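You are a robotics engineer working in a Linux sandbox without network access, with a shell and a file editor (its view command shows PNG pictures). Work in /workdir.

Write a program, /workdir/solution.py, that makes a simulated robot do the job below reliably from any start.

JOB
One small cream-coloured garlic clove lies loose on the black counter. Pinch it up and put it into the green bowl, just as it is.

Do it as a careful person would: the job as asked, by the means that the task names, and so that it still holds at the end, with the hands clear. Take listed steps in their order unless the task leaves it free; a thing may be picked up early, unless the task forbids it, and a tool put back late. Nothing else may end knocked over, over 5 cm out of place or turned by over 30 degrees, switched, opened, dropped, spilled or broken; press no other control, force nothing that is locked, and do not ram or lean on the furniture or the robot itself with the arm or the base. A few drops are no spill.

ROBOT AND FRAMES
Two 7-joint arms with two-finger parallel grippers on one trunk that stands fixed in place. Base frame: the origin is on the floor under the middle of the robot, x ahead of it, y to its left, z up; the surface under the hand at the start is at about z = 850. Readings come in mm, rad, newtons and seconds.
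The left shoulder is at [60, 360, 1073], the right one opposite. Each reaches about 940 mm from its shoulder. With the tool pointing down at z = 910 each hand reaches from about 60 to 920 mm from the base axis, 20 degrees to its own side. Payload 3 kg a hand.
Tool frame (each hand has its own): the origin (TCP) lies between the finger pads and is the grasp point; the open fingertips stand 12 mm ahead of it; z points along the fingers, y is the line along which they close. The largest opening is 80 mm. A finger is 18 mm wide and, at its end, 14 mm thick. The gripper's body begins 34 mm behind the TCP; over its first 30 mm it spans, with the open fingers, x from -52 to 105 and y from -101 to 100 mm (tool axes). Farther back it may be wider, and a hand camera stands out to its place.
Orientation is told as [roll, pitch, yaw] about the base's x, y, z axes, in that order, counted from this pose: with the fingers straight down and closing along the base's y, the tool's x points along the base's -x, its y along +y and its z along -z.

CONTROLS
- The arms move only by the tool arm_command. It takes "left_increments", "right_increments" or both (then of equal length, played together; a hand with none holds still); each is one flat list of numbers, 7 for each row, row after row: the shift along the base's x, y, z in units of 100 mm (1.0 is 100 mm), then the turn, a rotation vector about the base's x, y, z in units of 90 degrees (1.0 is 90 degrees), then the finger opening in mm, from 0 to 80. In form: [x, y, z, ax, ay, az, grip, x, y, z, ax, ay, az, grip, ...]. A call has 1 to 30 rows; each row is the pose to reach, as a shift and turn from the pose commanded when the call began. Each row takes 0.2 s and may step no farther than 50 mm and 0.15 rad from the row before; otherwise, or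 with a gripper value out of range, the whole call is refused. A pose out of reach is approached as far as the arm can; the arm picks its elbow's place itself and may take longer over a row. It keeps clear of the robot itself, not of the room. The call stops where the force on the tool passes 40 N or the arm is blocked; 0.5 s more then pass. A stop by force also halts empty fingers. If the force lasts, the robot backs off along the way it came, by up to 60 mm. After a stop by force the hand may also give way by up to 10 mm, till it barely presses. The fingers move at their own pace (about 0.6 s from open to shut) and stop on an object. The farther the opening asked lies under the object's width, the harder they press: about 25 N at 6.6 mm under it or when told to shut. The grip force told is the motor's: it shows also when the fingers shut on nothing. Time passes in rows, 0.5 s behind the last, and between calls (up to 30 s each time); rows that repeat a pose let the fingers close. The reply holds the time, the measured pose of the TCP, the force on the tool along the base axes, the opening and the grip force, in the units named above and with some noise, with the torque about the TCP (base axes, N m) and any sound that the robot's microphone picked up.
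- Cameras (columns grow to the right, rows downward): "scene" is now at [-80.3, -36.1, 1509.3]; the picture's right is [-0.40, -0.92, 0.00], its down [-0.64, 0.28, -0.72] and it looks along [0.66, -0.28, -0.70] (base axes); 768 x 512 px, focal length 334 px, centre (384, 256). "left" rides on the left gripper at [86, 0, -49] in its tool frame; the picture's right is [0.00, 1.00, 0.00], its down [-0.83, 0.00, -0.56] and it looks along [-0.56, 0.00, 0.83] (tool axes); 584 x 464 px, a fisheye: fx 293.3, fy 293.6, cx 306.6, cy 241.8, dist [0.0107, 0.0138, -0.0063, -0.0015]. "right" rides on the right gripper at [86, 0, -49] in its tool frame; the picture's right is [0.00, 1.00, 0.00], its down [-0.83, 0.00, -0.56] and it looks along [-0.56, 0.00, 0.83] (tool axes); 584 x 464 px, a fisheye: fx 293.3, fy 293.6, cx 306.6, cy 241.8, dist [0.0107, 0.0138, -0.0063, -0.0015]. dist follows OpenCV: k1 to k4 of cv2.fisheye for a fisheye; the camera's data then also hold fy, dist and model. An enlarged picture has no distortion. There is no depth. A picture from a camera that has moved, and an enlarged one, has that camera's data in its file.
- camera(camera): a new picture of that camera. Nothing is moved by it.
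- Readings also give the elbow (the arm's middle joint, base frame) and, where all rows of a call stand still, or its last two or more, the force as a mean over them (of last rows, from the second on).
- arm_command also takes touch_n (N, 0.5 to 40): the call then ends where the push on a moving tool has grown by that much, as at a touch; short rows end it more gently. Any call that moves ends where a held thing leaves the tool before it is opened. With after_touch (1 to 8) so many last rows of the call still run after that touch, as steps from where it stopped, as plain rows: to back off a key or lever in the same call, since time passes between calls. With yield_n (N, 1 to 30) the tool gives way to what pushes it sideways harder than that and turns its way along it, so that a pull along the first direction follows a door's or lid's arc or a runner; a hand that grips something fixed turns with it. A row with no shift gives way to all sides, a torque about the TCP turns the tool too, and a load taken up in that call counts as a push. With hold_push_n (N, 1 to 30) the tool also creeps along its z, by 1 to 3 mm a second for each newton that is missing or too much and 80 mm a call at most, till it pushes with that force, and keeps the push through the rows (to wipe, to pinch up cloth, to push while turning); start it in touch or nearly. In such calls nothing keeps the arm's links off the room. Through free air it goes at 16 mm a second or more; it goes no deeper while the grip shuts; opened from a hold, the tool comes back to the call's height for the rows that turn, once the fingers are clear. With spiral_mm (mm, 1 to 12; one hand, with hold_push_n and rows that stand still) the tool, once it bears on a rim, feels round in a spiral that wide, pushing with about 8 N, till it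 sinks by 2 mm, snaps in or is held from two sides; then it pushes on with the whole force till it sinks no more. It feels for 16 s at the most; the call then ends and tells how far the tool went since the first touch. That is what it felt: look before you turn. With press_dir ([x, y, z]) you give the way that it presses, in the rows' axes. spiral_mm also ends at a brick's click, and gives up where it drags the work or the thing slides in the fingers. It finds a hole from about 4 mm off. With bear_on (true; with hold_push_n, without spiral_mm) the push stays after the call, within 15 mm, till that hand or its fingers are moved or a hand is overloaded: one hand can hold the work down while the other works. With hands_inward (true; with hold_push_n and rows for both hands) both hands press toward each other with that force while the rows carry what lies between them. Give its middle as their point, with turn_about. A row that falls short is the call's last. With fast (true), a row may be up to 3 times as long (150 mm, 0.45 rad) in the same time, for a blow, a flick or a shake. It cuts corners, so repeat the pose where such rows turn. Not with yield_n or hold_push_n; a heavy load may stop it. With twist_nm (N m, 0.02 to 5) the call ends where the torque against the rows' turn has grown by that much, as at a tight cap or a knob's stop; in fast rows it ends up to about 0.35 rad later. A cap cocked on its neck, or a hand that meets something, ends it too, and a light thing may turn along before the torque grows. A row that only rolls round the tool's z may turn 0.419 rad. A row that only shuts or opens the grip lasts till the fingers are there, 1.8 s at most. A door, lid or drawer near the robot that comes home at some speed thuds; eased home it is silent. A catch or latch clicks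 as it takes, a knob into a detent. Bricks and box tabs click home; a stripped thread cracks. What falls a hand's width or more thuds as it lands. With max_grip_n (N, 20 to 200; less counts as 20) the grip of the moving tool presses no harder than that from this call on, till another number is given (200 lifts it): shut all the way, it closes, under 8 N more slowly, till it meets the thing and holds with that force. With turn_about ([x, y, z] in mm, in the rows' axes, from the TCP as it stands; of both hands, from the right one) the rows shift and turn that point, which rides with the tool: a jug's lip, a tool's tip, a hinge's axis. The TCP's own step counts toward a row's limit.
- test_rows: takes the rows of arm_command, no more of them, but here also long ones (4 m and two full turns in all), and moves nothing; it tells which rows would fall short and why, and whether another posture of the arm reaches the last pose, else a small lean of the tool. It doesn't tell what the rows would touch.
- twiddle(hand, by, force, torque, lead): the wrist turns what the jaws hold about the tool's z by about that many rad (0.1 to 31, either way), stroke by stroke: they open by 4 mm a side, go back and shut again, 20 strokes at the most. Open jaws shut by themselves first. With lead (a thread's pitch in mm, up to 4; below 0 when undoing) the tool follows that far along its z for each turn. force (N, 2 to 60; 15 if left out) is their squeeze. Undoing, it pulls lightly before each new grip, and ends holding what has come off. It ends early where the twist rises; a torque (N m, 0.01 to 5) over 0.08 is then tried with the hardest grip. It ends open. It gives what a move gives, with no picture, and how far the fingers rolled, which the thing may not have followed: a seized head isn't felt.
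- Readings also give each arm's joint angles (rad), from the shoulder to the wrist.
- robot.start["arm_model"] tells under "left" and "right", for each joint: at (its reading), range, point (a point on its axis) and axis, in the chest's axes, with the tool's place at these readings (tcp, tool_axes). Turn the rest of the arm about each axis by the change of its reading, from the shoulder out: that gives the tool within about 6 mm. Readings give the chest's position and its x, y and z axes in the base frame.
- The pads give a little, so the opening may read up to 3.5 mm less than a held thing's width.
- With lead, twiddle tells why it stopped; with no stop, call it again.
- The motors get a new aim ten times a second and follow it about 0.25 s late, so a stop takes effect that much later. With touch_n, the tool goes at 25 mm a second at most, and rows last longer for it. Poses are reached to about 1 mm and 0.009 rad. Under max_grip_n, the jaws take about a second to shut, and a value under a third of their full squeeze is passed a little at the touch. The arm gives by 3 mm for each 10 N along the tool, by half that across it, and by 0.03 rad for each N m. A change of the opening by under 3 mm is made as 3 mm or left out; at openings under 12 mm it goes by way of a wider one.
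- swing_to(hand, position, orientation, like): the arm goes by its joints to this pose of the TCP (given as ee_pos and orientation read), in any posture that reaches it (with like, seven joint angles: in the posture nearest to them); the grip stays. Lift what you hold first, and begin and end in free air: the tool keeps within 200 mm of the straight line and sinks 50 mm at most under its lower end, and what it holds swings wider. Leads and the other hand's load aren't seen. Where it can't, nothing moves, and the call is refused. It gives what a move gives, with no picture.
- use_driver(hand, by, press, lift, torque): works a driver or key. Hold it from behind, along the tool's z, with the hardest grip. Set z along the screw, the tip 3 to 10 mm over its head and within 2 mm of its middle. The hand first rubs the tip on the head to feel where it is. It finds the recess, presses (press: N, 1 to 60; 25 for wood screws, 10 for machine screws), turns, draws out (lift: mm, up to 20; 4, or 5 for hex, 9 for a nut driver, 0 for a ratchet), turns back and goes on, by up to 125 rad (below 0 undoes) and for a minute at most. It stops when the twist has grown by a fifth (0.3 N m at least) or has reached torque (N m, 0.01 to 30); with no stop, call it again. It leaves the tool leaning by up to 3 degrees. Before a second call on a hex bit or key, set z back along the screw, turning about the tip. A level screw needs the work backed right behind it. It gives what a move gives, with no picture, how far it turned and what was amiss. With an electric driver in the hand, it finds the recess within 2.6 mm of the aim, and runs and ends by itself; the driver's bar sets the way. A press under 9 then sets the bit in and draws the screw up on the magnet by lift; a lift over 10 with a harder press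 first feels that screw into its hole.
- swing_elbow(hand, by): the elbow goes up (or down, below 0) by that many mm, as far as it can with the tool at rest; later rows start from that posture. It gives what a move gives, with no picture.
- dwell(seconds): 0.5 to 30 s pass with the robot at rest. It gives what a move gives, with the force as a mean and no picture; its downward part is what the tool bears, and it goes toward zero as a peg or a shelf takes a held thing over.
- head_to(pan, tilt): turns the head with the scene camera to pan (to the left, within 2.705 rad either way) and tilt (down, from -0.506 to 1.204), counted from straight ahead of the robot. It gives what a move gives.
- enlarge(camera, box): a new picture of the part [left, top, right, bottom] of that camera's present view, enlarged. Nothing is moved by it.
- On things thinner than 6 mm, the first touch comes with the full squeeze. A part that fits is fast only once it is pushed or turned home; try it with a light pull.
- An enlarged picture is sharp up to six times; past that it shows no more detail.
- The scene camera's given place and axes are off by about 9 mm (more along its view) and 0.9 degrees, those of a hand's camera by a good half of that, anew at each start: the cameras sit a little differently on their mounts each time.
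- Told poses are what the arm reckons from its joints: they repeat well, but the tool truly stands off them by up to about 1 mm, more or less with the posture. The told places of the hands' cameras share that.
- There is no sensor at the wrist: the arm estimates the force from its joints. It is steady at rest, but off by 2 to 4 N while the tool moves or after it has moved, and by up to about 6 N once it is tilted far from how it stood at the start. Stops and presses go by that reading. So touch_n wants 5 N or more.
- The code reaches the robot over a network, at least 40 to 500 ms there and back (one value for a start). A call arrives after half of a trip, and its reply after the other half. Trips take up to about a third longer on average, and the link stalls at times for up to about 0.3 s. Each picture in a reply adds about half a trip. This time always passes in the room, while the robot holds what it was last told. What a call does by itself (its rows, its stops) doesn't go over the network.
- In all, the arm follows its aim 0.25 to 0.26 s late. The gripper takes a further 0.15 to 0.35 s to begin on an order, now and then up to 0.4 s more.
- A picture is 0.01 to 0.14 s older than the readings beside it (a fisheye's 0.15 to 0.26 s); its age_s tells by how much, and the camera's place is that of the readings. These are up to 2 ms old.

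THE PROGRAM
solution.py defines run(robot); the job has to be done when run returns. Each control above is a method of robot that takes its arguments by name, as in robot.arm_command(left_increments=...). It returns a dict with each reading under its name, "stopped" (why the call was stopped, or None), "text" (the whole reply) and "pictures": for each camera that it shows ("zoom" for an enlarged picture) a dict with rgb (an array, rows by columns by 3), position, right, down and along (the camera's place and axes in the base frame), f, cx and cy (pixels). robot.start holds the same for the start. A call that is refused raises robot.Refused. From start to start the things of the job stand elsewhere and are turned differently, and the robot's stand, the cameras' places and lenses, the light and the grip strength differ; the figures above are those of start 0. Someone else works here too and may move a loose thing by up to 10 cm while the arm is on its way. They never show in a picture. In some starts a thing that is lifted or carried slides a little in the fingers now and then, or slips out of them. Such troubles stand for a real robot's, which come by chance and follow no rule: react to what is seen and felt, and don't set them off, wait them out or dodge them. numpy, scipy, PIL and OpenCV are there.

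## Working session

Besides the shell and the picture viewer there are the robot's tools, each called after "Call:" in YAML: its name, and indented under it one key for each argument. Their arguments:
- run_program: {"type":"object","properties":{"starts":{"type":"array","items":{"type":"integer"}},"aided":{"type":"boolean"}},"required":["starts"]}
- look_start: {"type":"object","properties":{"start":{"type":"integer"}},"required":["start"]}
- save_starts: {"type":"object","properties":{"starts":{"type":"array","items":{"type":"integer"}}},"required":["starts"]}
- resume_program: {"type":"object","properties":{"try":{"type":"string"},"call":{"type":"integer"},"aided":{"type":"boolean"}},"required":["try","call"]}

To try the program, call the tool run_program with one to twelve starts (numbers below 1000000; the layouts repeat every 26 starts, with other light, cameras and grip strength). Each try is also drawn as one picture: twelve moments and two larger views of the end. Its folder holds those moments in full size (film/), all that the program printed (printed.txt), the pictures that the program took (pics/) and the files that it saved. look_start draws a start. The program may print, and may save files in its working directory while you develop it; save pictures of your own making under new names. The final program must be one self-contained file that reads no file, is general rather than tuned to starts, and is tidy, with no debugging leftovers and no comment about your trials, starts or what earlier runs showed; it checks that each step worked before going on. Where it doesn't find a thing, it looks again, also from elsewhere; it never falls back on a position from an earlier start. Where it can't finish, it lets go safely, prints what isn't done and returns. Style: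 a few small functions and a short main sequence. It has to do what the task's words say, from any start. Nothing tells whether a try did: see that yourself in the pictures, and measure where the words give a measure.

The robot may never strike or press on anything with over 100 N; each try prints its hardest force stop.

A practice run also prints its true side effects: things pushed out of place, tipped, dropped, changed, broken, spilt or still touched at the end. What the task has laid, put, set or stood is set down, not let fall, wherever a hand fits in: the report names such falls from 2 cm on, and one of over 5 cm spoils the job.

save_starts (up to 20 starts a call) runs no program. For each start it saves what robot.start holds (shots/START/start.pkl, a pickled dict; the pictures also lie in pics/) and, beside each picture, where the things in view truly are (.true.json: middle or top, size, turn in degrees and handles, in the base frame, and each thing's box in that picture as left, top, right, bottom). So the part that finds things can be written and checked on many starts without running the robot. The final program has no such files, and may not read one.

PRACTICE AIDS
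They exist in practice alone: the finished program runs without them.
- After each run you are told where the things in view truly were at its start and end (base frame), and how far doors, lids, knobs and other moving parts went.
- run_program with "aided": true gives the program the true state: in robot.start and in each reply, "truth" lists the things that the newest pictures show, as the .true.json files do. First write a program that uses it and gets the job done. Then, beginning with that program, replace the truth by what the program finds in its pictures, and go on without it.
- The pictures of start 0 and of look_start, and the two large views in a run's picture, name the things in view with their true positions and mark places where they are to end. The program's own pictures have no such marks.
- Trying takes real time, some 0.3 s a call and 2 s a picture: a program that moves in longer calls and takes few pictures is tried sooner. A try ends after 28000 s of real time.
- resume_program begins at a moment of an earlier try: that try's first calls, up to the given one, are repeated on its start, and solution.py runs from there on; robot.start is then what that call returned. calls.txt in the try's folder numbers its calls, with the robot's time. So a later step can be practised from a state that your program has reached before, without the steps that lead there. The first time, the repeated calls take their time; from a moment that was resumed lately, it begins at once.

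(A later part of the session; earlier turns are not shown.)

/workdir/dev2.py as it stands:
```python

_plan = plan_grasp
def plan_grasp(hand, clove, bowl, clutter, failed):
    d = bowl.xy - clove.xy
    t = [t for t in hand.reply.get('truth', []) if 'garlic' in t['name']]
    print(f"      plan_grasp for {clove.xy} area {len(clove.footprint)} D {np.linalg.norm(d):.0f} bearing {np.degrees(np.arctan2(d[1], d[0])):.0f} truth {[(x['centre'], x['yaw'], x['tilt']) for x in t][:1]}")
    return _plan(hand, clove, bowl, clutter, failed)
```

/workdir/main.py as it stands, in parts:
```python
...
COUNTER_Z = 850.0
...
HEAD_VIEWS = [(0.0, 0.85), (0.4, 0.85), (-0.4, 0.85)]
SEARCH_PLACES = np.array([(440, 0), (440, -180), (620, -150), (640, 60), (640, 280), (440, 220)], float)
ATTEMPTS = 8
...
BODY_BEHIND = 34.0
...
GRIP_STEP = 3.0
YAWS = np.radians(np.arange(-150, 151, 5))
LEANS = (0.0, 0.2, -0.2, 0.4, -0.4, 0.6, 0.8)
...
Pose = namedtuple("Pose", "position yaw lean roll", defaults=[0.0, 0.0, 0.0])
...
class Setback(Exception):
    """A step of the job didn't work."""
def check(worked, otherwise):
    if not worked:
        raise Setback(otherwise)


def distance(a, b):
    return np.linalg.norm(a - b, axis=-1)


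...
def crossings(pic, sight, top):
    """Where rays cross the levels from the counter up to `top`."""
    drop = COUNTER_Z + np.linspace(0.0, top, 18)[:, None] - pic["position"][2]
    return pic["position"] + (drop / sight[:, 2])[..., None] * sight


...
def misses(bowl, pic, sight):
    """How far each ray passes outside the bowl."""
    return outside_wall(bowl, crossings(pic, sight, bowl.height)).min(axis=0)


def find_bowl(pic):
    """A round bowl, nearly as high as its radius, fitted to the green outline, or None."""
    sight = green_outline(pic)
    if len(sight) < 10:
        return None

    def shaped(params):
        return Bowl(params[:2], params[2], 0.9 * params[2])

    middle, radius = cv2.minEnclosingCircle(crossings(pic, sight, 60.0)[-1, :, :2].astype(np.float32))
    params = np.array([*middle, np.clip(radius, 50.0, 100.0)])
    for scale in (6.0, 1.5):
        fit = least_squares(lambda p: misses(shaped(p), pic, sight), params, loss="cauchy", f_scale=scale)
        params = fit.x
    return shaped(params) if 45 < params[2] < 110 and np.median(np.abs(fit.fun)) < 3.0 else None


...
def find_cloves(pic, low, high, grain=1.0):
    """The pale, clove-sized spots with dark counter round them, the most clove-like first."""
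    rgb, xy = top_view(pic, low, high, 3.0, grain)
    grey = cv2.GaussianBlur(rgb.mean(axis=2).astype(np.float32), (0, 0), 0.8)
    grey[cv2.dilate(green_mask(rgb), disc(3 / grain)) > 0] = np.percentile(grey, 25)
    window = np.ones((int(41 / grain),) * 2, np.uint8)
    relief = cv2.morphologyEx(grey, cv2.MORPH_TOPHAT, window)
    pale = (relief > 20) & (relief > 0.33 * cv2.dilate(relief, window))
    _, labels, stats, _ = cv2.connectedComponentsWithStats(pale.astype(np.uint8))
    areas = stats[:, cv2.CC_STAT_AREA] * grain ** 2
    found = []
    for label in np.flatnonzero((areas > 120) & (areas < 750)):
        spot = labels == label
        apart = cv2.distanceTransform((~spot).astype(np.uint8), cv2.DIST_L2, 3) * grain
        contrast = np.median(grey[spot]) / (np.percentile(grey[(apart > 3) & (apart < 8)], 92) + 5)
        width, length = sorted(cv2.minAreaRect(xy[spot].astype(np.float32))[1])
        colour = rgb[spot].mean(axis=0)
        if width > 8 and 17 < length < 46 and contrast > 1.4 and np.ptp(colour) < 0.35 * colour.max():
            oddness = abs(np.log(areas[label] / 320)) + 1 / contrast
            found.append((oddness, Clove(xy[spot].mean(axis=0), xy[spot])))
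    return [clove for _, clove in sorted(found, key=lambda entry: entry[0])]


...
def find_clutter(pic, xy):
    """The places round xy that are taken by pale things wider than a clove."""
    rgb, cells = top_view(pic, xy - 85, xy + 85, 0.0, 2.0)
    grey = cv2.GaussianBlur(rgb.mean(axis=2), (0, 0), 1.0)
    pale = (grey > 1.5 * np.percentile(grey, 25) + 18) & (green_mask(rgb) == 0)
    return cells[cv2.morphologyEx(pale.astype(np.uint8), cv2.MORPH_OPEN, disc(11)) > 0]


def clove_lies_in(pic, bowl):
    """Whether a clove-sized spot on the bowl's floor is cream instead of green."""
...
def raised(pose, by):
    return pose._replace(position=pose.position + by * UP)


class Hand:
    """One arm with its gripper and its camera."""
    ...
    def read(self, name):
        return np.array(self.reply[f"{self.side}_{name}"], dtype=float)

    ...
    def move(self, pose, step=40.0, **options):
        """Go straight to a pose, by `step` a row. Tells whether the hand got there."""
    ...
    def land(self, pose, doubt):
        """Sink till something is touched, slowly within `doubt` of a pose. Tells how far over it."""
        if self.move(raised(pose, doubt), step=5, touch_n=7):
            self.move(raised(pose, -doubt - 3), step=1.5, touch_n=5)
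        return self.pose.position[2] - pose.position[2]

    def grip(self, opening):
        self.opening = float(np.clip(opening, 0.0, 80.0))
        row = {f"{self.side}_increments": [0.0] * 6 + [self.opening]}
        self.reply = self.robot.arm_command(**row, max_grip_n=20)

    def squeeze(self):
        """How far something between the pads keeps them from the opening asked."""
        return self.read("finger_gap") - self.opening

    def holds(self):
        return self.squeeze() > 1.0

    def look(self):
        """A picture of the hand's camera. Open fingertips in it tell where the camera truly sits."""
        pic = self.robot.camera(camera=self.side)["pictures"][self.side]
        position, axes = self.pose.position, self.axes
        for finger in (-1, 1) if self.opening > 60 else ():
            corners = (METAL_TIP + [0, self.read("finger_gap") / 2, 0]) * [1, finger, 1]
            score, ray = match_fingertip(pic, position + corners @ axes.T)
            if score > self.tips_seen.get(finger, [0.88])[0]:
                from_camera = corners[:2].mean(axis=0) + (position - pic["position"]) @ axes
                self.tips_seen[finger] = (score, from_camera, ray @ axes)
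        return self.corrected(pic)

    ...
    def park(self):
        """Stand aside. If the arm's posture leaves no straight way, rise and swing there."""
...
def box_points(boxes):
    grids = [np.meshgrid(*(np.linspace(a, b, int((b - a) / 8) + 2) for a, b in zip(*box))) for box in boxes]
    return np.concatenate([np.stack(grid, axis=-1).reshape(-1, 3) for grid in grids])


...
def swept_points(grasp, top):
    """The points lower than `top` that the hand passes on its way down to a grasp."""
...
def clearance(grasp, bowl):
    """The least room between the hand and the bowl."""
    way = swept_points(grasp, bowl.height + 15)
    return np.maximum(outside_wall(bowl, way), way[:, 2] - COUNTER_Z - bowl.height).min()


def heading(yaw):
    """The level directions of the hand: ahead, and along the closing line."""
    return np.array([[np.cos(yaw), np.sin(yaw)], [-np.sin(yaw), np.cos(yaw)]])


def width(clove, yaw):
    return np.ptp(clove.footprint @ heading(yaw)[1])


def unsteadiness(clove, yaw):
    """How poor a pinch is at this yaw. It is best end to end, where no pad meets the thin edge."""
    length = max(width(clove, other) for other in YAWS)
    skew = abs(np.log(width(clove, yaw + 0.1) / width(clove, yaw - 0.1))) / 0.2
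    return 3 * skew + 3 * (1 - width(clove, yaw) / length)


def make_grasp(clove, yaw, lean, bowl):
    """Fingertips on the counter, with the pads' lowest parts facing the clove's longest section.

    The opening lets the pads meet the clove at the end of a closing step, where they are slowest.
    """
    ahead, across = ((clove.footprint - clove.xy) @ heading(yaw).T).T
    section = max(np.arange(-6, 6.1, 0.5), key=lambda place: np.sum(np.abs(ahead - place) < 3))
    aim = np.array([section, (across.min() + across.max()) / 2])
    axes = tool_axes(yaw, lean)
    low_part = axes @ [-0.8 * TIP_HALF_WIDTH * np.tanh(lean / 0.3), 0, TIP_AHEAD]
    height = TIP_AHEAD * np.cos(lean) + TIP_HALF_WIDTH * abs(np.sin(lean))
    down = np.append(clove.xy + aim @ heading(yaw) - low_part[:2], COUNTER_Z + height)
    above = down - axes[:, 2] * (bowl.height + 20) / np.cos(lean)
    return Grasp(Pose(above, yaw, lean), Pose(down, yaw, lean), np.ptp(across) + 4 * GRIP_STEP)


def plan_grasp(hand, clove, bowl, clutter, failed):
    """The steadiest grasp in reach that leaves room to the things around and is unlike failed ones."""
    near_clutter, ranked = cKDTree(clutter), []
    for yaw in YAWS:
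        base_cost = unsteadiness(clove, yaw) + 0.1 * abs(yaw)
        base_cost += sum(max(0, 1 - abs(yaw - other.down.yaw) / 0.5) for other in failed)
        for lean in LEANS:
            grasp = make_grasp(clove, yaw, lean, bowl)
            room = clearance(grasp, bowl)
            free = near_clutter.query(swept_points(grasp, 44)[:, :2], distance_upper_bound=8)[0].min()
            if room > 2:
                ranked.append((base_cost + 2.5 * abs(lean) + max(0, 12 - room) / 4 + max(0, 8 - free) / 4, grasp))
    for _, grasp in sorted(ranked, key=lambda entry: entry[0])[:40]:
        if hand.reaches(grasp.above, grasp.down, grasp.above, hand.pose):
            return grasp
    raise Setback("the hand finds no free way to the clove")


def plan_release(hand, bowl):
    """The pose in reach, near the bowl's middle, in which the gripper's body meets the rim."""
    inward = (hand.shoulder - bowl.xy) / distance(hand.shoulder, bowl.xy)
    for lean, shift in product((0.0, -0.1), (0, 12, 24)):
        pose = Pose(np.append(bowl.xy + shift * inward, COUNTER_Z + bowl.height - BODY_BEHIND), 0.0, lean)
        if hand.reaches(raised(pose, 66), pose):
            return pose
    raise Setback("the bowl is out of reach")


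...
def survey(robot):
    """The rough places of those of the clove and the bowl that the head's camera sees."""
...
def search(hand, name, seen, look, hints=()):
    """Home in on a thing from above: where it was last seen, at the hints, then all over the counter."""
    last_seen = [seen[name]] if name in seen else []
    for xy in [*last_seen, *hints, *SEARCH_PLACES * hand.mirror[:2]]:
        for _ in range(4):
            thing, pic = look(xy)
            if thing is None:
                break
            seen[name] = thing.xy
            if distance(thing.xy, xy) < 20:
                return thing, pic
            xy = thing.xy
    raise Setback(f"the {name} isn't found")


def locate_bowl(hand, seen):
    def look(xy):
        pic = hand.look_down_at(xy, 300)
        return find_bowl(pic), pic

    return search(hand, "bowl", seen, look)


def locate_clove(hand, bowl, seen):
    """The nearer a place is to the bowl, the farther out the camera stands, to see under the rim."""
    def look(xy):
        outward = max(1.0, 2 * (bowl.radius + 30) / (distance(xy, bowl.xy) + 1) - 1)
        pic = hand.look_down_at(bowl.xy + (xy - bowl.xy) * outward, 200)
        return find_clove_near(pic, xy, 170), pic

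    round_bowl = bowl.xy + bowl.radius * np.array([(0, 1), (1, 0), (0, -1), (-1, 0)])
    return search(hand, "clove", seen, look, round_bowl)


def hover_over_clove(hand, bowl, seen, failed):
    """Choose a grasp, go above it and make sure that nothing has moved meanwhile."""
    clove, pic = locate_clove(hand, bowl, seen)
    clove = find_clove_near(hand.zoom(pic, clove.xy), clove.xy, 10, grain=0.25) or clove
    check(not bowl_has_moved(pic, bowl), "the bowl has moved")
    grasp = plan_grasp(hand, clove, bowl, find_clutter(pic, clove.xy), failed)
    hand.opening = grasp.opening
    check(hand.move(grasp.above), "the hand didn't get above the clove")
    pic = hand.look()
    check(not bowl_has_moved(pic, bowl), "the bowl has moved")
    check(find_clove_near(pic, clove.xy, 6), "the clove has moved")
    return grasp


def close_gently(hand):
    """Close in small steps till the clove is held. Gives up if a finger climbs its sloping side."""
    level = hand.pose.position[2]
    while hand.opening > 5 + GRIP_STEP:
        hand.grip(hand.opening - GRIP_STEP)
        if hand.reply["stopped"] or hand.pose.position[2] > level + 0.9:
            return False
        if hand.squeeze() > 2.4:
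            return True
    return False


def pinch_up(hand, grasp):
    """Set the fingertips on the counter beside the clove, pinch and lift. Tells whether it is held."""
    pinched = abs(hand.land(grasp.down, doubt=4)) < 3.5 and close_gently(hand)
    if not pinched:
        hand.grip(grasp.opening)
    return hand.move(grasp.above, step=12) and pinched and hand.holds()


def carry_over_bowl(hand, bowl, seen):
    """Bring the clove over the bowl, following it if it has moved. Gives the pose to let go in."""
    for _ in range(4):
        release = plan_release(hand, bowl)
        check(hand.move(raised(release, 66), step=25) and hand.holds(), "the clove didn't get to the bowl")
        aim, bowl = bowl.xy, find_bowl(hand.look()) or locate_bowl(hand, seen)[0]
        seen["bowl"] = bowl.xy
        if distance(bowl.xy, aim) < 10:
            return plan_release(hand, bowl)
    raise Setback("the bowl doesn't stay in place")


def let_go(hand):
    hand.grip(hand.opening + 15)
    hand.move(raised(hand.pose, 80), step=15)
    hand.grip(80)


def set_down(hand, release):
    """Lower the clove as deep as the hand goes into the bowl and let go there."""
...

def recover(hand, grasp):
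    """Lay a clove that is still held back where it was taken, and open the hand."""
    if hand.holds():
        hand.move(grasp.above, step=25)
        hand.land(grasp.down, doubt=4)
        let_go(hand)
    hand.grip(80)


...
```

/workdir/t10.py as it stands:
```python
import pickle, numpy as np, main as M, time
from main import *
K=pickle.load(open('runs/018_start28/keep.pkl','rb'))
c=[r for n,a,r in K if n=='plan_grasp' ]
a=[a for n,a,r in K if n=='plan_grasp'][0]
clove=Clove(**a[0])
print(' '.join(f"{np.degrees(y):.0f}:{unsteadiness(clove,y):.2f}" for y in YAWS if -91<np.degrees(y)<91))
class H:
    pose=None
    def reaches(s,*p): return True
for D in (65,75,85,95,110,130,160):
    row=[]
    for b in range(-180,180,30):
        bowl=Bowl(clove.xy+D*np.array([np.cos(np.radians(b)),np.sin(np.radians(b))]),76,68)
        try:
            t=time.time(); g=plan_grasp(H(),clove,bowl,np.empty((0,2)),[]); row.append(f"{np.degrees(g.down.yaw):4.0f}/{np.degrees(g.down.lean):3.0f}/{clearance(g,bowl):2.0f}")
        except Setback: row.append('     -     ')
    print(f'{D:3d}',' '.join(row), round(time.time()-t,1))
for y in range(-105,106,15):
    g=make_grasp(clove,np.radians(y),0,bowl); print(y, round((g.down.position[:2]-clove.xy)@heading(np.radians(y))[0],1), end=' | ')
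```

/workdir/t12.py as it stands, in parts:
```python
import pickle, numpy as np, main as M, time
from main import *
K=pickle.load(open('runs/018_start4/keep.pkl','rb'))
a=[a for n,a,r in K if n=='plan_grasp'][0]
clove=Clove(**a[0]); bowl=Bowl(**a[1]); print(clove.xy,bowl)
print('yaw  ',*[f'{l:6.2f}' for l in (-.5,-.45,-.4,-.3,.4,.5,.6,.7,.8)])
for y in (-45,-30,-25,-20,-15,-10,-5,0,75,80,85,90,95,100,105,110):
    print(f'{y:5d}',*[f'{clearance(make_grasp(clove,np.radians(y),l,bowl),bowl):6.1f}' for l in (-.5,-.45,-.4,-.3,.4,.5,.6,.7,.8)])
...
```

```bash
cd /workdir && cp main.py main_v030.py && python3 - <<'EOF'
s=open('main.py').read()
def rep(a,b):
    global s
    assert s.count(a)==1,(s.count(a),a)
    s=s.replace(a,b)
rep('''SEARCH_PLACES = np.array([(440, 0), (440, -180), (620, -150), (640, 60), (640, 280), (440, 220)], float)''',
    '''SEARCH_PLACES = np.array([(440, 0), (440, -180), (620, -150), (640, 60), (640, 280), (440, 220)])''')
rep('np.arange(-150, 151, 5)','np.arange(-175, 176, 5)')
rep('''    middle, radius = cv2.minEnclosingCircle(crossings(pic, sight, 60.0)[-1, :, :2].astype(np.float32))
''','''    rim = crossings(pic, sight, 60.0)[-1, :, :2]
    middle, radius = cv2.minEnclosingCircle(rim.astype(np.float32))
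''')
rep('''        fit = least_squares(lambda p: misses(shaped(p), pic, sight), params, loss="cauchy", f_scale=scale)
''','''        fit = least_squares(lambda p: misses(shaped(p), pic, sight), params,
                            loss="cauchy", f_scale=scale)
''')
rep('''        contrast = np.median(grey[spot]) / (np.percentile(grey[(apart > 3) & (apart < 8)], 92) + 5)
        width, length = sorted(cv2.minAreaRect(xy[spot].astype(np.float32))[1])
        colour = rgb[spot].mean(axis=0)
        if width > 8 and 17 < length < 46 and contrast > 1.4 and np.ptp(colour) < 0.35 * colour.max():
''','''        contrast = np.median(grey[spot]) / (np.percentile(grey[(apart > 3) & (apart < 8)], 92) + 5)
        width, length = sorted(cv2.minAreaRect(xy[spot].astype(np.float32))[1])
        colour = rgb[spot].mean(axis=0)
        saturation = np.ptp(colour) / colour.max()
        if width > 8 and 17 < length < 46 and contrast > 1.4 and saturation < 0.35:
''')
rep('''    grids = [np.meshgrid(*(np.linspace(a, b, int((b - a) / 8) + 2) for a, b in zip(*box))) for box in boxes]
    return np.concatenate([np.stack(grid, axis=-1).reshape(-1, 3) for grid in grids])
''','''    edges = [[np.linspace(a, b, int((b - a) / 8) + 2) for a, b in zip(*box)] for box in boxes]
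    return np.array([point for box in edges for point in product(*box)])
''')
a=s.index('def width(clove, yaw):'); b=s.index('def make_grasp')
s=s[:a]+'''def unsteadiness(clove, yaw, lean):
    """How poor a pinch is. Upright it is best end to end, leaning side to side, and never askew."""
    long_axis = np.linalg.svd(clove.footprint - clove.xy, full_matrices=False)[2][0]
    skew = np.arctan2(*np.abs(heading(yaw) @ long_axis))
    end_to_end = (skew / 0.26) ** 2 + 5 * lean ** 2
    side_to_side = ((np.pi / 2 - skew) / 0.26) ** 2 + 2 * lean ** 2 + 1.2
    return min(end_to_end, side_to_side)


'''+s[b:]
a=s.index('def plan_grasp'); b=s.index('def plan_release')
s=s[:a]+'''def plan_grasp(hand, clove, bowl, clutter, failed):
    """The steadiest grasp in reach that keeps clear of the things around and hasn't failed."""
    near_clutter, ranked = cKDTree(clutter), []
    for yaw, lean in product(YAWS, LEANS):
        cost = unsteadiness(clove, yaw, lean) + 0.1 * abs(yaw)
        cost += sum(max(0, 1 - abs(yaw - other.down.yaw) / 0.5) for other in failed)
        grasp = make_grasp(clove, yaw, lean, bowl)
        room = clearance(grasp, bowl)
        free = near_clutter.query(swept_points(grasp, 44)[:, :2], distance_upper_bound=8)[0].min()
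        if room > 2:
            ranked.append((cost + max(0, 12 - room) / 4 + max(0, 8 - free) / 2, grasp))
    for _, grasp in sorted(ranked, key=lambda entry: entry[0])[:40]:
        if hand.reaches(grasp.above, grasp.down, grasp.above, hand.pose):
            return grasp
    raise Setback("the hand finds no free way to the clove")


'''+s[b:]
rep('''    for lean, shift in product((0.0, -0.1), (0, 12, 24)):
        pose = Pose(np.append(bowl.xy + shift * inward, COUNTER_Z + bowl.height - BODY_BEHIND), 0.0, lean)
''','''    level = COUNTER_Z + bowl.height - BODY_BEHIND
    for lean, shift in product((0.0, -0.1), (0, 12, 24)):
        pose = Pose(np.append(bowl.xy + shift * inward, level), 0.0, lean)
''')
rep('''    hand.grip(hand.opening + 15)
''','''    hand.grip(max(40, hand.opening + 15))
''')
open('main.py','w').write(s)
EOF
awk 'length>100{print FILENAME": "FNR": "length}' main.py
sed -i 's/unsteadiness(clove,y)/unsteadiness(clove,y,0)/' t10.py; python3 t10.py; cat >> t12.py <<'EOF'
class H:
    pose=None
    def reaches(s,*p): return True
t=time.time(); g=plan_grasp(H(),clove,bowl,np.empty((0,2)),[]); print(np.degrees(g.down.yaw), g.down.lean, clearance(g,bowl), time.time()-t)
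F=[g]
for k in range(4):
    g=plan_grasp(H(),clove,bowl,np.empty((0,2)),F); F.append(g); print(np.degrees(g.down.yaw), g.down.lean, clearance(g,bowl))
EOF
python3 t12.py | tail -5
```

```text
main.py: 287: 101
main.py: 305: 101
main.py: 453: 105
main.py: 476: 101
main.py: 513: 103
main.py: 524: 107
main.py: 563: 107
-90:0.33 -85:0.83 -80:1.56 -75:2.51 -70:3.69 -65:5.09 -60:6.72 -55:8.57 -50:8.92 -45:7.17 -40:5.64 -35:4.34 -30:3.26 -25:2.41 -20:1.78 -15:1.38 -10:1.21 -5:1.26 0:1.53 5:2.03 10:2.76 15:3.71 20:4.89 25:6.29 30:7.92 35:9.70 40:7.72 45:5.97 50:4.44 55:3.14 60:2.06 65:1.21 70:0.58 75:0.18 80:0.01 85:0.06 90:0.33
 65   -5/ 46/ 3      -           -        90/ 46/ 5      -           -           -      -150/ 46/ 3 -120/ 46/ 3      -       -60/ 46/ 2  -20/ 46/ 4 0.6
 75  -10/ 46/12    0/ 46/ 2   75/ 46/ 7   85/ 46/12   95/ 46/ 5  160/ 46/ 2  175/ 46/ 5 -170/ 46/ 3 -110/ 46/ 8  -95/ 46/ 8  -30/ 46/ 4  -15/ 46/11 0.6
 85  -10/ 34/16    0/ 46/12   75/ 34/10   80/ 34/13   90/ 46/11  165/ 46/11  170/ 46/13 -175/ 46/ 9 -110/ 34/12 -100/ 34/10  -25/ 46/10  -10/ 34/12 0.7
 95  -10/ 23/16    0/ 34/13   75/ 23/10   80/ 23/13   90/ 34/13  170/ 34/12  170/ 34/17  175/ 46/11 -110/ 23/12 -100/ 23/10  -85/ 34/11  -10/ 23/11 0.6
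110  -10/ 23/31   -5/ 23/11   80/ 23/23   80/ 23/28   90/ 23/16  170/ 23/17  170/ 23/22  175/ 34/14 -100/ 23/20 -100/ 23/25  -85/ 23/14  -10/ 23/26 0.6
130  -10/ 23/50   70/ 23/17   80/ 23/41  -95/-11/11  -95/-11/12  -10/-23/13  -10/-23/15   70/-11/10   80/-23/17   80/-23/18   80/-23/16  -10/ 23/44 0.6
160  170/  0/33   75/ 11/19 -100/  0/28 -100/  0/30   80/  0/14  -10/  0/24  -10/  0/24   75/-11/19   80/  0/27   80/  0/27   80/  0/15   -5/ 11/11 0.7
-105 -0.5 | -90 -3.0 | -75 -1.5 | -60 1.0 | -45 2.5 | -30 4.5 | -15 4.5 | 0 3.0 | 15 0.5 | 30 -2.0 | 45 -3.5 | 60 -2.0 | 75 0.5 | 90 3.0 | 105 1.5 | 165.0 0.8 11.732075650392886 0.6857912540435791
165.0 0.8 11.732075650392886
95.0 0.8 10.487350428994503
160.0 0.8 14.123623840396782
95.0 0.8 10.487350428994503
```

```bash
cd /workdir && python3 - <<'EOF'
s=open('main.py').read()
def rep(a,b):
    global s
    assert s.count(a)==1,(s.count(a),a)
    s=s.replace(a,b)
rep('** 2 + 2 * lean ** 2 + 1.2','** 2 + 4 * (abs(lean) - 0.5) ** 2 + 1.2')
rep('sum(max(0, 1 - abs(yaw - other.down.yaw) / 0.5) for other in failed)','sum(max(0, 1.5 - 2 * abs(yaw - other.down.yaw)) for other in failed)')
rep('"""Sink till something is touched, slowly within `doubt` of a pose. Tells how far over it."""','"""Sink till a touch, slowly within `doubt` of a pose. Tells how far over it that came."""')
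rep('"""A picture of the hand\'s camera. Open fingertips in it tell where the camera truly sits."""','"""A picture of the hand\'s camera. Open fingertips in it tell where the camera sits."""')
rep('"""Home in on a thing from above: where it was last seen, at the hints, then all over the counter."""','"""Home in on a thing from above: where it was last seen, at the hints, then elsewhere."""')
rep('"""The nearer a place is to the bowl, the farther out the camera stands, to see under the rim."""','"""The nearer a place is to the bowl, the farther out the camera goes, to see under the rim."""')
rep('"""Set the fingertips on the counter beside the clove, pinch and lift. Tells whether it is held."""','"""Set the fingertips on the counter beside the clove, pinch and lift. Tells if it is held."""')
rep('''        check(hand.move(raised(release, 66), step=25) and hand.holds(), "the clove didn't get to the bowl")
''','''        check(hand.move(raised(release, 66), step=25), "the hand didn't get over the bowl")
        check(hand.holds(), "the clove has slipped out")
''')
open('main.py','w').write(s)
EOF
python3 t10.py | sed -n 2,8p; python3 t12.py | tail -5
```

```text
 65   -5/ 46/ 3      -           -        90/ 46/ 5      -           -           -      -150/ 46/ 3 -120/ 46/ 3      -       -60/ 46/ 2  -20/ 46/ 4 0.7
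 75  -10/ 46/12    0/ 46/ 2   75/ 46/ 7   85/ 46/12   95/ 46/ 5  160/ 46/ 2  175/ 46/ 5 -170/ 46/ 3 -110/ 46/ 8  -95/ 46/ 8  -30/ 46/ 4  -15/ 46/11 0.7
 85  -10/ 34/16    0/ 46/12   75/ 34/10   80/ 34/13   90/ 46/11  165/ 46/11  170/ 46/13 -175/ 46/ 9 -110/ 34/12 -100/ 34/10  -25/ 46/10  -10/ 34/12 0.7
 95  -10/ 23/16    0/ 34/13   75/ 23/10   80/ 23/13   90/ 34/13  170/ 34/12  170/ 34/17  175/ 46/11 -110/ 23/12 -100/ 23/10  -20/ 46/16  -10/ 34/21 0.7
110  -10/ 23/31  -10/ 34/16   80/ 23/23   80/ 23/28   90/ 23/16  170/ 23/17  170/ 23/22  175/ 34/14 -100/ 23/20 -100/ 23/25  -10/ 46/14  -10/ 23/26 0.7
130  -10/ 23/50  -10/ 23/22   80/ 23/41  -95/-11/11  -95/-11/12  -10/-23/13  -10/-23/15  -10/-23/13   80/-23/17   80/-23/18   80/-23/16  -10/ 23/44 0.7
160  -10/ 23/80   75/ 11/19 -100/  0/28 -100/  0/30   80/  0/14  -10/-23/43  -10/-23/45   75/-11/19   80/  0/27   80/  0/27   80/  0/15  -10/ 23/73 0.7
165.0 0.8 11.732075650392886 0.692467212677002
165.0 0.8 11.732075650392886
95.0 0.8 10.487350428994503
160.0 0.8 14.123623840396782
95.0 0.8 10.487350428994503
```

```bash
cd /workdir && ls runs | tail -30 | tr '\n' ' '; sed -n 1,70p runs/018_start28/log.txt | cut -c1-220
```

```text
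028_start32 028_start5 028_start6 028_start7 028_start8 028_start9 029_start0 029_start10 029_start11 029_start12 029_start2 029_start3 029_start32 029_start5 029_start6 029_start7 029_start8 029_start9 030_start10 030_start26 030_start28 030_start29 030_start31 030_start32 030_start33 030_start34 030_start35 030_start36 030_start37 030_start38   1 t2.7 l n10 {} pos [449.4, 450.3, 1199.8] ori [-0.004, -0.002, 0.0] F [1.7, 0.5, -0.6] ask 80.0 gap 80.0 gf 0.1  
  2 t4.2 r n4 {} pos [449.6, -450.2, 1200.4] ori [0.004, -0.002, 0.002] F [0.4, 1.4, -1.0] ask 80.0 gap 80.0 gf 0.0  
      find_bowl -> [ 506.  -280.2] R 78.7 (0.0s)
      survey -> {'bowl': array([ 506. , -280.2]), 'clove': array([430.3,  87.7])} (0.2s)
  6 t8.6 r n7 {} pos [550.0, -279.5, 1060.9] ori [-0.01, 0.594, -0.005] F [-0.7, 1.2, 0.2] ask 80.0 gap 80.0 gf 0.0  
      find_bowl -> [ 489.9 -291.2] R 76.2 (0.0s)
  9 t12.0 r n10 {} pos [474.9, 87.6, 961.1] ori [0.0, 0.594, 0.0] F [-1.0, 0.6, 0.4] ask 80.0 gap 80.0 gf 0.0  
      find_clove_near -> [415.9  79.2] (0.0s)
      find_clove_near -> [416.6  79.3] (0.0s)
      bowl_has_moved -> False (0.0s)
      find_clutter -> 0 (0.0s)
      plan_grasp -> [414.8  81.1 862. ] yaw 75 lean 0 op 38.4 (0.3s)
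 13 t17.0 r n15 {} pos [415.0, 80.7, 950.9] ori [0.002, -0.002, 1.311] F [-1.1, 0.2, -0.8] ask 38.4 gap 38.4 gf 0.1  
      bowl_has_moved -> False (0.0s)
      find_clove_near -> [418.6  75.9] (0.0s)
 15 t21.5 r n17 {'touch_n': 7} pos [414.8, 81.1, 865.7] ori [0.002, -0.002, 1.307] F [-1.6, 1.1, -0.8] ask 38.4 gap 38.4 gf 0.0  
 16 t23.3 r n8 {'touch_n': 5} pos [415.0, 81.1, 862.9] ori [0.002, -0.002, 1.307] F [-1.7, 0.7, -0.8] ask 38.4 gap 38.4 gf 0.2 stopped in row 5 (right hand): the force on the tool changed by as much as was asked; the com
 17 t24.8 r n1 {'max_grip_n': 20} pos [415.1, 81.0, 862.9] ori [0.002, -0.002, 1.307] F [-1.6, 0.8, -1.1] ask 35.4 gap 35.4 gf 0.0  
 18 t26.3 r n1 {'max_grip_n': 20} pos [415.1, 81.1, 862.9] ori [0.002, -0.002, 1.307] F [-1.7, 0.7, -1.0] ask 32.4 gap 32.3 gf 0.2  
 19 t27.8 r n1 {'max_grip_n': 20} pos [415.1, 81.1, 862.9] ori [0.002, -0.002, 1.307] F [-1.7, 0.8, -1.2] ask 29.4 gap 29.3 gf 0.0  
 20 t29.2 r n1 {'max_grip_n': 20} pos [415.1, 81.1, 862.9] ori [0.002, -0.002, 1.307] F [-1.6, 0.8, -1.1] ask 26.4 gap 27.5 gf 4.5  
 21 t30.5 r n1 {'max_grip_n': 20} pos [415.1, 81.1, 862.9] ori [0.002, -0.002, 1.307] F [-1.6, 0.8, -1.1] ask 23.4 gap 27.5 gf 16.9  
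 22 t32.9 r n8 {} pos [414.2, 81.2, 950.4] ori [0.002, -0.002, 1.307] F [-1.6, 0.3, -0.9] ask 23.4 gap 27.5 gf 16.6  
 22    TRUTH garlic husk [416.  78. 856.] -> [416.0, 78.0, 944.0] yaw -88.0 tilt 90
 24 t37.1 r n16 {} pos [489.6, -291.0, 950.9] ori [-0.004, 0.002, 0.005] F [0.1, 2.0, 0.0] ask 23.4 gap 27.5 gf 16.9  
 24    TRUTH garlic husk [416.  78. 944.] -> [488.0, -293.0, 944.0] yaw -162.0 tilt 90
      find_bowl -> [ 490.8 -290.8] R 74.9 (0.0s)
 27 t40.7 r n12 {'touch_n': 7} pos [491.1, -290.7, 891.3] ori [-0.003, 0.002, -0.002] F [-0.9, 1.0, 0.0] ask 23.4 gap 27.5 gf 17.1  
 27    TRUTH garlic husk [ 488. -293.  944.] -> [489.0, -293.0, 884.0] yaw -163.0 tilt 90
 28 t43.1 r n13 {'touch_n': 5} pos [491.4, -290.6, 884.2] ori [0.0, 0.0, -0.002] F [-0.7, 0.7, 0.0] ask 23.4 gap 27.5 gf 16.7 stopped in row 7 (right hand): the force on the tool changed by as much as was asked; the comm
 28    TRUTH garlic husk [ 489. -293.  884.] -> [489.0, -292.0, 877.0] yaw -163.0 tilt 90
 29 t44.3 r n1 {'max_grip_n': 20} pos [491.4, -290.5, 884.2] ori [0.0, 0.0, -0.002] F [-0.8, 0.7, -0.1] ask 38.4 gap 38.6 gf 0.1  
 29    TRUTH garlic husk [ 489. -292.  877.] -> [489.0, -292.0, 860.0] yaw -163.0 tilt 90
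 30 t46.2 r n6 {} pos [491.2, -290.6, 964.3] ori [0.0, 0.0, -0.002] F [-1.7, 1.0, -1.6] ask 38.4 gap 38.6 gf 0.2  
 31 t48.1 r n1 {'max_grip_n': 20} pos [491.2, -290.6, 964.1] ori [0.0, 0.0, -0.002] F [-1.8, 1.1, -1.6] ask 80.0 gap 80.0 gf 0.1  
 33 t50.0 r n5 {} pos [534.7, -291.0, 1061.4] ori [0.002, 0.583, 0.0] F [-1.6, 0.8, -0.4] ask 80.0 gap 80.0 gf 0.0  
      find_bowl -> [ 489.3 -291.5] R 76.3 (0.0s)
      clove_lies_in -> True (0.0s)
 35 t52.3 r n6 {} pos [450.2, -450.4, 1200.3] ori [0.005, 0.007, 0.007] F [-0.3, 0.9, -2.4] ask 80.0 gap 80.0 gf 0.0  
Done: the clove lies in the green bowl.
```

```bash
cd /workdir && python3 - <<'EOF'
s=open('main.py').read()
def rep(a,b):
    global s
    assert s.count(a)==1,(s.count(a),a)
    s=s.replace(a,b)
rep('''        return self.squeeze() > 1.0
''','''        return self.squeeze() > 1.0 and self.read("gripper_force") > 3.0
''')
rep('''        hand.grip(hand.opening - GRIP_STEP)
''','''        hand.grip(hand.opening - GRIP_STEP)
        if "pop" in hand.reply.get("heard", ""):
            print("A pop was heard: the clove's husk may have cracked.")
''')
rep('''    """Set the fingertips on the counter beside the clove, pinch and lift. Tells if it is held."""
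''','''    """Set the fingertips on the counter beside the clove, pinch it and lift it."""
''')
rep('''    return hand.move(grasp.above, step=12) and pinched and hand.holds()
''','''    check(hand.move(grasp.above, step=12), "the hand didn't rise from the counter")
    check(pinched and hand.holds(), "the pinch didn't take the clove")
''')
rep('''def plan_grasp(hand, clove, bowl, clutter, failed):
    """The steadiest grasp in reach that keeps clear of the things around and hasn't failed."""''','''def plan_grasp(hand, clove, bowl, clutter, tried):
    """The steadiest grasp in reach that clears the things around, if possible a new one."""''')
rep('for other in failed)','for other in tried)')
rep('def hover_over_clove(hand, bowl, seen, failed):','def hover_over_clove(hand, bowl, seen, tried):')
rep('find_clutter(pic, clove.xy), failed)','find_clutter(pic, clove.xy), tried)')
rep('''def plan_release(hand, bowl):''','''def nearer_hand(hands, places):
    """The hand that has to reach less far for these places."""
    return min(hands, key=lambda h: max((distance(xy, h.shoulder) for xy in places), default=0))


def plan_release(hand, bowl):''')
a=s.index('def recover(hand, grasp):')
s=s[:a]+'''def put_clove_in_bowl(hand, seen, tried):
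    bowl, pic = locate_bowl(hand, seen)
    if tried and clove_lies_in(pic, bowl):
        return
    tried.append(hover_over_clove(hand, bowl, seen, tried))
    pinch_up(hand, tried[-1])
    set_down(hand, carry_over_bowl(hand, bowl, seen))
    bowl, pic = locate_bowl(hand, seen)
    check(clove_lies_in(pic, bowl), "the clove doesn't show in the bowl")


def recover(hand, tried):
    """Lay a clove that is still held back where it was taken, and open the hand."""
    if tried and hand.holds():
        hand.move(tried[-1].above, step=25)
        hand.land(tried[-1].down, doubt=4)
        let_go(hand)
    hand.grip(80)


def run(robot):
    hands = [Hand(robot, "left"), Hand(robot, "right")]
    seen, tried = {}, []
    outcome = "Not done: the clove has not been put into the green bowl."
    for _ in range(ATTEMPTS):
        for hand in hands:
            hand.park()
        seen |= survey(robot)
        hand = nearer_hand(hands, seen.values())
        try:
            put_clove_in_bowl(hand, seen, tried)
            outcome = "Done: the clove lies in the green bowl."
            break
        except (Setback, robot.Refused) as trouble:
            print(f"Setback: {trouble}.")
            recover(hand, tried)
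    hand.park()
    print(outcome)
'''
open('main.py','w').write(s)
EOF
awk 'length>100{print FILENAME": "FNR": "length}' main.py; python3 -c "import main"; python3 --version; cat main.py dev.py dev2.py > solution.py
```

```text
Python 3.13.15
```

Call:
run_program:
  starts: [4,30,1,27,0,6,8,12]
  aided: true

```text
start 4: the program ran to its end; ended at 71 s after 39 calls; force stops 0; side effects: none; picture: runs/031_start4/film.png
truly, at the start (base frame, mm): bowl middle [536.0, -36.0, 884.0], turned 158.0 degrees; garlic husk middle [467.0, 28.0, 856.0], turned -90.0 degrees; ramekin middle [347.0, 230.0, 873.0], turned -90.0 degrees; garlic husk middle [467.0, 27.0, 853.0], turned -90.0 degrees
truly, at the end (base frame, mm): bowl middle [536.0, -35.0, 884.0], turned 159.0 degrees; ramekin middle [347.0, 230.0, 873.0], turned -90.0 degrees
      plan_grasp for [466.3  30.8] area 4517 D 95 bearing -45 truth [([467.0, 28.0, 856.0], -90.0, 90)]
      plan_grasp -> [462.2  31.2 864.8] yaw 170 lean 46 op 28.2 (0.7s)
Done: the clove lies in the green bowl.
 32    TRUTH garlic husk [536. -35. 881.] -> [537.0, -35.0, 873.0] yaw 86.0 tilt 44
 33    TRUTH garlic husk [537. -35. 873.] -> [547.0, -37.0, 860.0] yaw 102.0 tilt 90

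start 30: the program ran to its end; ended at 63 s after 45 calls; force stops 0; side effects: none; picture: runs/031_start30/film.png
truly, at the start (base frame, mm): bowl middle [536.0, -36.0, 884.0], turned 158.0 degrees; ramekin middle [347.0, 230.0, 873.0], turned -90.0 degrees; garlic husk middle [467.0, 28.0, 856.0], turned -90.0 degrees
truly, at the end (base frame, mm): bowl middle [536.0, -35.0, 884.0], turned 158.0 degrees; ramekin middle [347.0, 230.0, 873.0], turned -90.0 degrees
      plan_grasp for [465.8  29.2] area 4760 D 94 bearing -44 truth [([467.0, 28.0, 856.0], -90.0, 90)]
      plan_grasp -> [464.7  29.2 864.8] yaw 170 lean 46 op 28.3 (0.7s)
Done: the clove lies in the green bowl.
 38    TRUTH garlic husk [537. -35. 883.] -> [538.0, -35.0, 875.0] yaw 85.0 tilt 44
 39    TRUTH garlic husk [538. -35. 875.] -> [547.0, -35.0, 860.0] yaw 98.0 tilt 90

start 1: the program ran to its end; ended at 57 s after 35 calls; force stops 1, the hardest at 40 N; side effects: none; picture: runs/031_start1/film.png
truly, at the start (base frame, mm): bowl middle [406.0, -134.0, 884.0], turned -159.0 degrees; garlic husk middle [417.0, 28.0, 856.0], turned -90.0 degrees; garlic husk middle [417.0, 27.0, 853.0], turned -90.0 degrees; ramekin middle [480.0, 335.0, 873.0], turned -90.0 degrees
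truly, at the end (base frame, mm): bowl middle [406.0, -134.0, 884.0], turned -159.0 degrees; ramekin middle [480.0, 335.0, 873.0], turned -90.0 degrees
truly, parts that move: left crockery cupboard door turns from 0 (shut) to 108 (open) degrees: 0 at the start, 0 to 0 on the way, 0 at the end
      plan_grasp for [417.7  29.4] area 4907 D 165 bearing -95 truth [([417.0, 28.0, 856.0], -90.0, 90)]
      plan_grasp -> [415.9  31.2 862. ] yaw -100 lean 0 op 39.1 (0.7s)
Done: the clove lies in the green bowl.
 28    TRUTH garlic husk [ 408. -133.  884.] -> [409.0, -133.0, 877.0] yaw 12.0 tilt 90
 29    TRUTH garlic husk [ 409. -133.  877.] -> [409.0, -133.0, 860.0] yaw 13.0 tilt 90

start 27: the program ran to its end; ended at 53 s after 35 calls; force stops 0; side effects: none; picture: runs/031_start27/film.png
truly, at the start (base frame, mm): bowl middle [406.0, -134.0, 884.0], turned -159.0 degrees; ramekin middle [480.0, 335.0, 873.0], turned -90.0 degrees; garlic husk middle [417.0, 28.0, 856.0], turned -90.0 degrees; garlic husk middle [417.0, 27.0, 853.0], turned -90.0 degrees
truly, at the end (base frame, mm): bowl middle [406.0, -133.0, 884.0], turned -159.0 degrees; ramekin middle [480.0, 335.0, 873.0], turned -90.0 degrees
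truly, parts that move: left crockery cupboard door turns from 0 (shut) to 108 (open) degrees: 0 at the start, 0 to 0 on the way, 0 at the end
      plan_grasp for [419.1  29.4] area 4947 D 163 bearing -95 truth [([417.0, 28.0, 856.0], -90.0, 90)]
      plan_grasp -> [417.4  31.2 862. ] yaw -100 lean 0 op 39.2 (0.6s)
Done: the clove lies in the green bowl.
 28    TRUTH garlic husk [ 409. -134.  885.] -> [409.0, -133.0, 878.0] yaw 10.0 tilt 90
 29    TRUTH garlic husk [ 409. -133.  878.] -> [409.0, -133.0, 860.0] yaw 10.0 tilt 90

start 0: the program ran to its end; ended at 54 s after 35 calls; force stops 0; side effects: none; picture: runs/031_start0/film.png
truly, at the start (base frame, mm): bowl middle [548.0, -236.0, 884.0], turned 47.0 degrees; garlic husk middle [467.0, 28.0, 856.0], turned -90.0 degrees; garlic husk middle [467.0, 27.0, 853.0], turned -90.0 degrees; ramekin middle [687.0, 230.0, 873.0], turned -90.0 degrees
truly, at the end (base frame, mm): bowl middle [548.0, -236.0, 884.0], turned 47.0 degrees; garlic husk middle [545.0, -237.0, 860.0], turned -170.0 degrees; garlic husk middle [544.0, -237.0, 857.0], turned -170.0 degrees
      plan_grasp for [469.   29.2] area 4915 D 277 bearing -73 truth [([467.0, 28.0, 856.0], -90.0, 90)]
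      plan_grasp -> [467.2  31.1 862. ] yaw 80 lean 0 op 39.0 (0.7s)
Done: the clove lies in the green bowl.
 28    TRUTH garlic husk [ 545. -237.  884.] -> [545.0, -237.0, 877.0] yaw -171.0 tilt 89
 29    TRUTH garlic husk [ 545. -237.  877.] -> [545.0, -237.0, 860.0] yaw -170.0 tilt 90

start 6: the program ran to its end; ended at 59 s after 47 calls; force stops 0; side effects: none; picture: runs/031_start6/film.png
truly, at the start (base frame, mm): bowl middle [771.0, -110.0, 884.0], turned 85.0 degrees; ramekin middle [596.0, 330.0, 873.0], turned -90.0 degrees; garlic husk middle [417.0, 128.0, 856.0], turned -90.0 degrees; garlic husk middle [417.0, 127.0, 853.0], turned -90.0 degrees
truly, at the end (base frame, mm): bowl middle [771.0, -110.0, 884.0], turned 85.0 degrees; ramekin middle [596.0, 330.0, 873.0], turned -90.0 degrees; mortar middle [548.0, -762.0, 895.0], turned -90.0 degrees
      plan_grasp for [417.2 129.4] area 4938 D 430 bearing -34 truth [([417.0, 128.0, 856.0], -90.0, 90)]
      plan_grasp -> [415.5 131.3 862. ] yaw 80 lean 0 op 39.3 (0.7s)
Done: the clove lies in the green bowl.
 38    TRUTH garlic husk [ 768. -110.  885.] -> [768.0, -111.0, 877.0] yaw -169.0 tilt 90
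 39    TRUTH garlic husk [ 768. -111.  877.] -> [768.0, -111.0, 860.0] yaw -169.0 tilt 90

start 8: the program ran to its end; ended at 66 s after 45 calls; force stops 0; side effects: none; picture: runs/031_start8/film.png
truly, at the start (base frame, mm): bowl middle [741.0, -126.0, 884.0], turned -41.0 degrees; garlic husk middle [417.0, 128.0, 856.0], turned -90.0 degrees; garlic husk middle [417.0, 127.0, 853.0], turned -90.0 degrees; ramekin middle [679.0, 330.0, 873.0], turned -90.0 degrees
truly, at the end (base frame, mm): bowl middle [741.0, -126.0, 884.0], turned -41.0 degrees; ramekin middle [679.0, 330.0, 873.0], turned -90.0 degrees; mortar middle [548.0, -762.0, 895.0], turned -90.0 degrees
      plan_grasp for [418.4 128.4] area 4929 D 411 bearing -39 truth [([417.0, 128.0, 856.0], -90.0, 90)]
      plan_grasp -> [416.6 130.3 862. ] yaw 80 lean 0 op 39.1 (0.8s)
Done: the clove lies in the green bowl.
 37    TRUTH garlic husk [ 738. -128.  884.] -> [739.0, -128.0, 877.0] yaw -170.0 tilt 90
 38    TRUTH garlic husk [ 739. -128.  877.] -> [739.0, -128.0, 860.0] yaw -170.0 tilt 90

start 12: the program ran to its end; ended at 59 s after 44 calls; force stops 0; side effects: none; picture: runs/031_start12/film.png
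truly, at the start (base frame, mm): bowl middle [744.0, -224.0, 884.0], turned 167.0 degrees; garlic husk middle [417.0, 28.0, 856.0], turned -90.0 degrees; garlic husk middle [417.0, 27.0, 853.0], turned -90.0 degrees; ramekin middle [546.0, 230.0, 873.0], turned -90.0 degrees
truly, at the end (base frame, mm): bowl middle [744.0, -225.0, 884.0], turned 167.0 degrees; ramekin middle [546.0, 230.0, 873.0], turned -90.0 degrees
      plan_grasp for [419.6  28.3] area 4949 D 413 bearing -38 truth [([417.0, 28.0, 856.0], -90.0, 90)]
      plan_grasp -> [417.9  30.1 862. ] yaw 80 lean 0 op 39.1 (0.7s)
Done: the clove lies in the green bowl.
 36    TRUTH garlic husk [ 741. -225.  884.] -> [742.0, -226.0, 877.0] yaw -170.0 tilt 90
 37    TRUTH garlic husk [ 742. -226.  877.] -> [741.0, -226.0, 860.0] yaw -170.0 tilt 90
```

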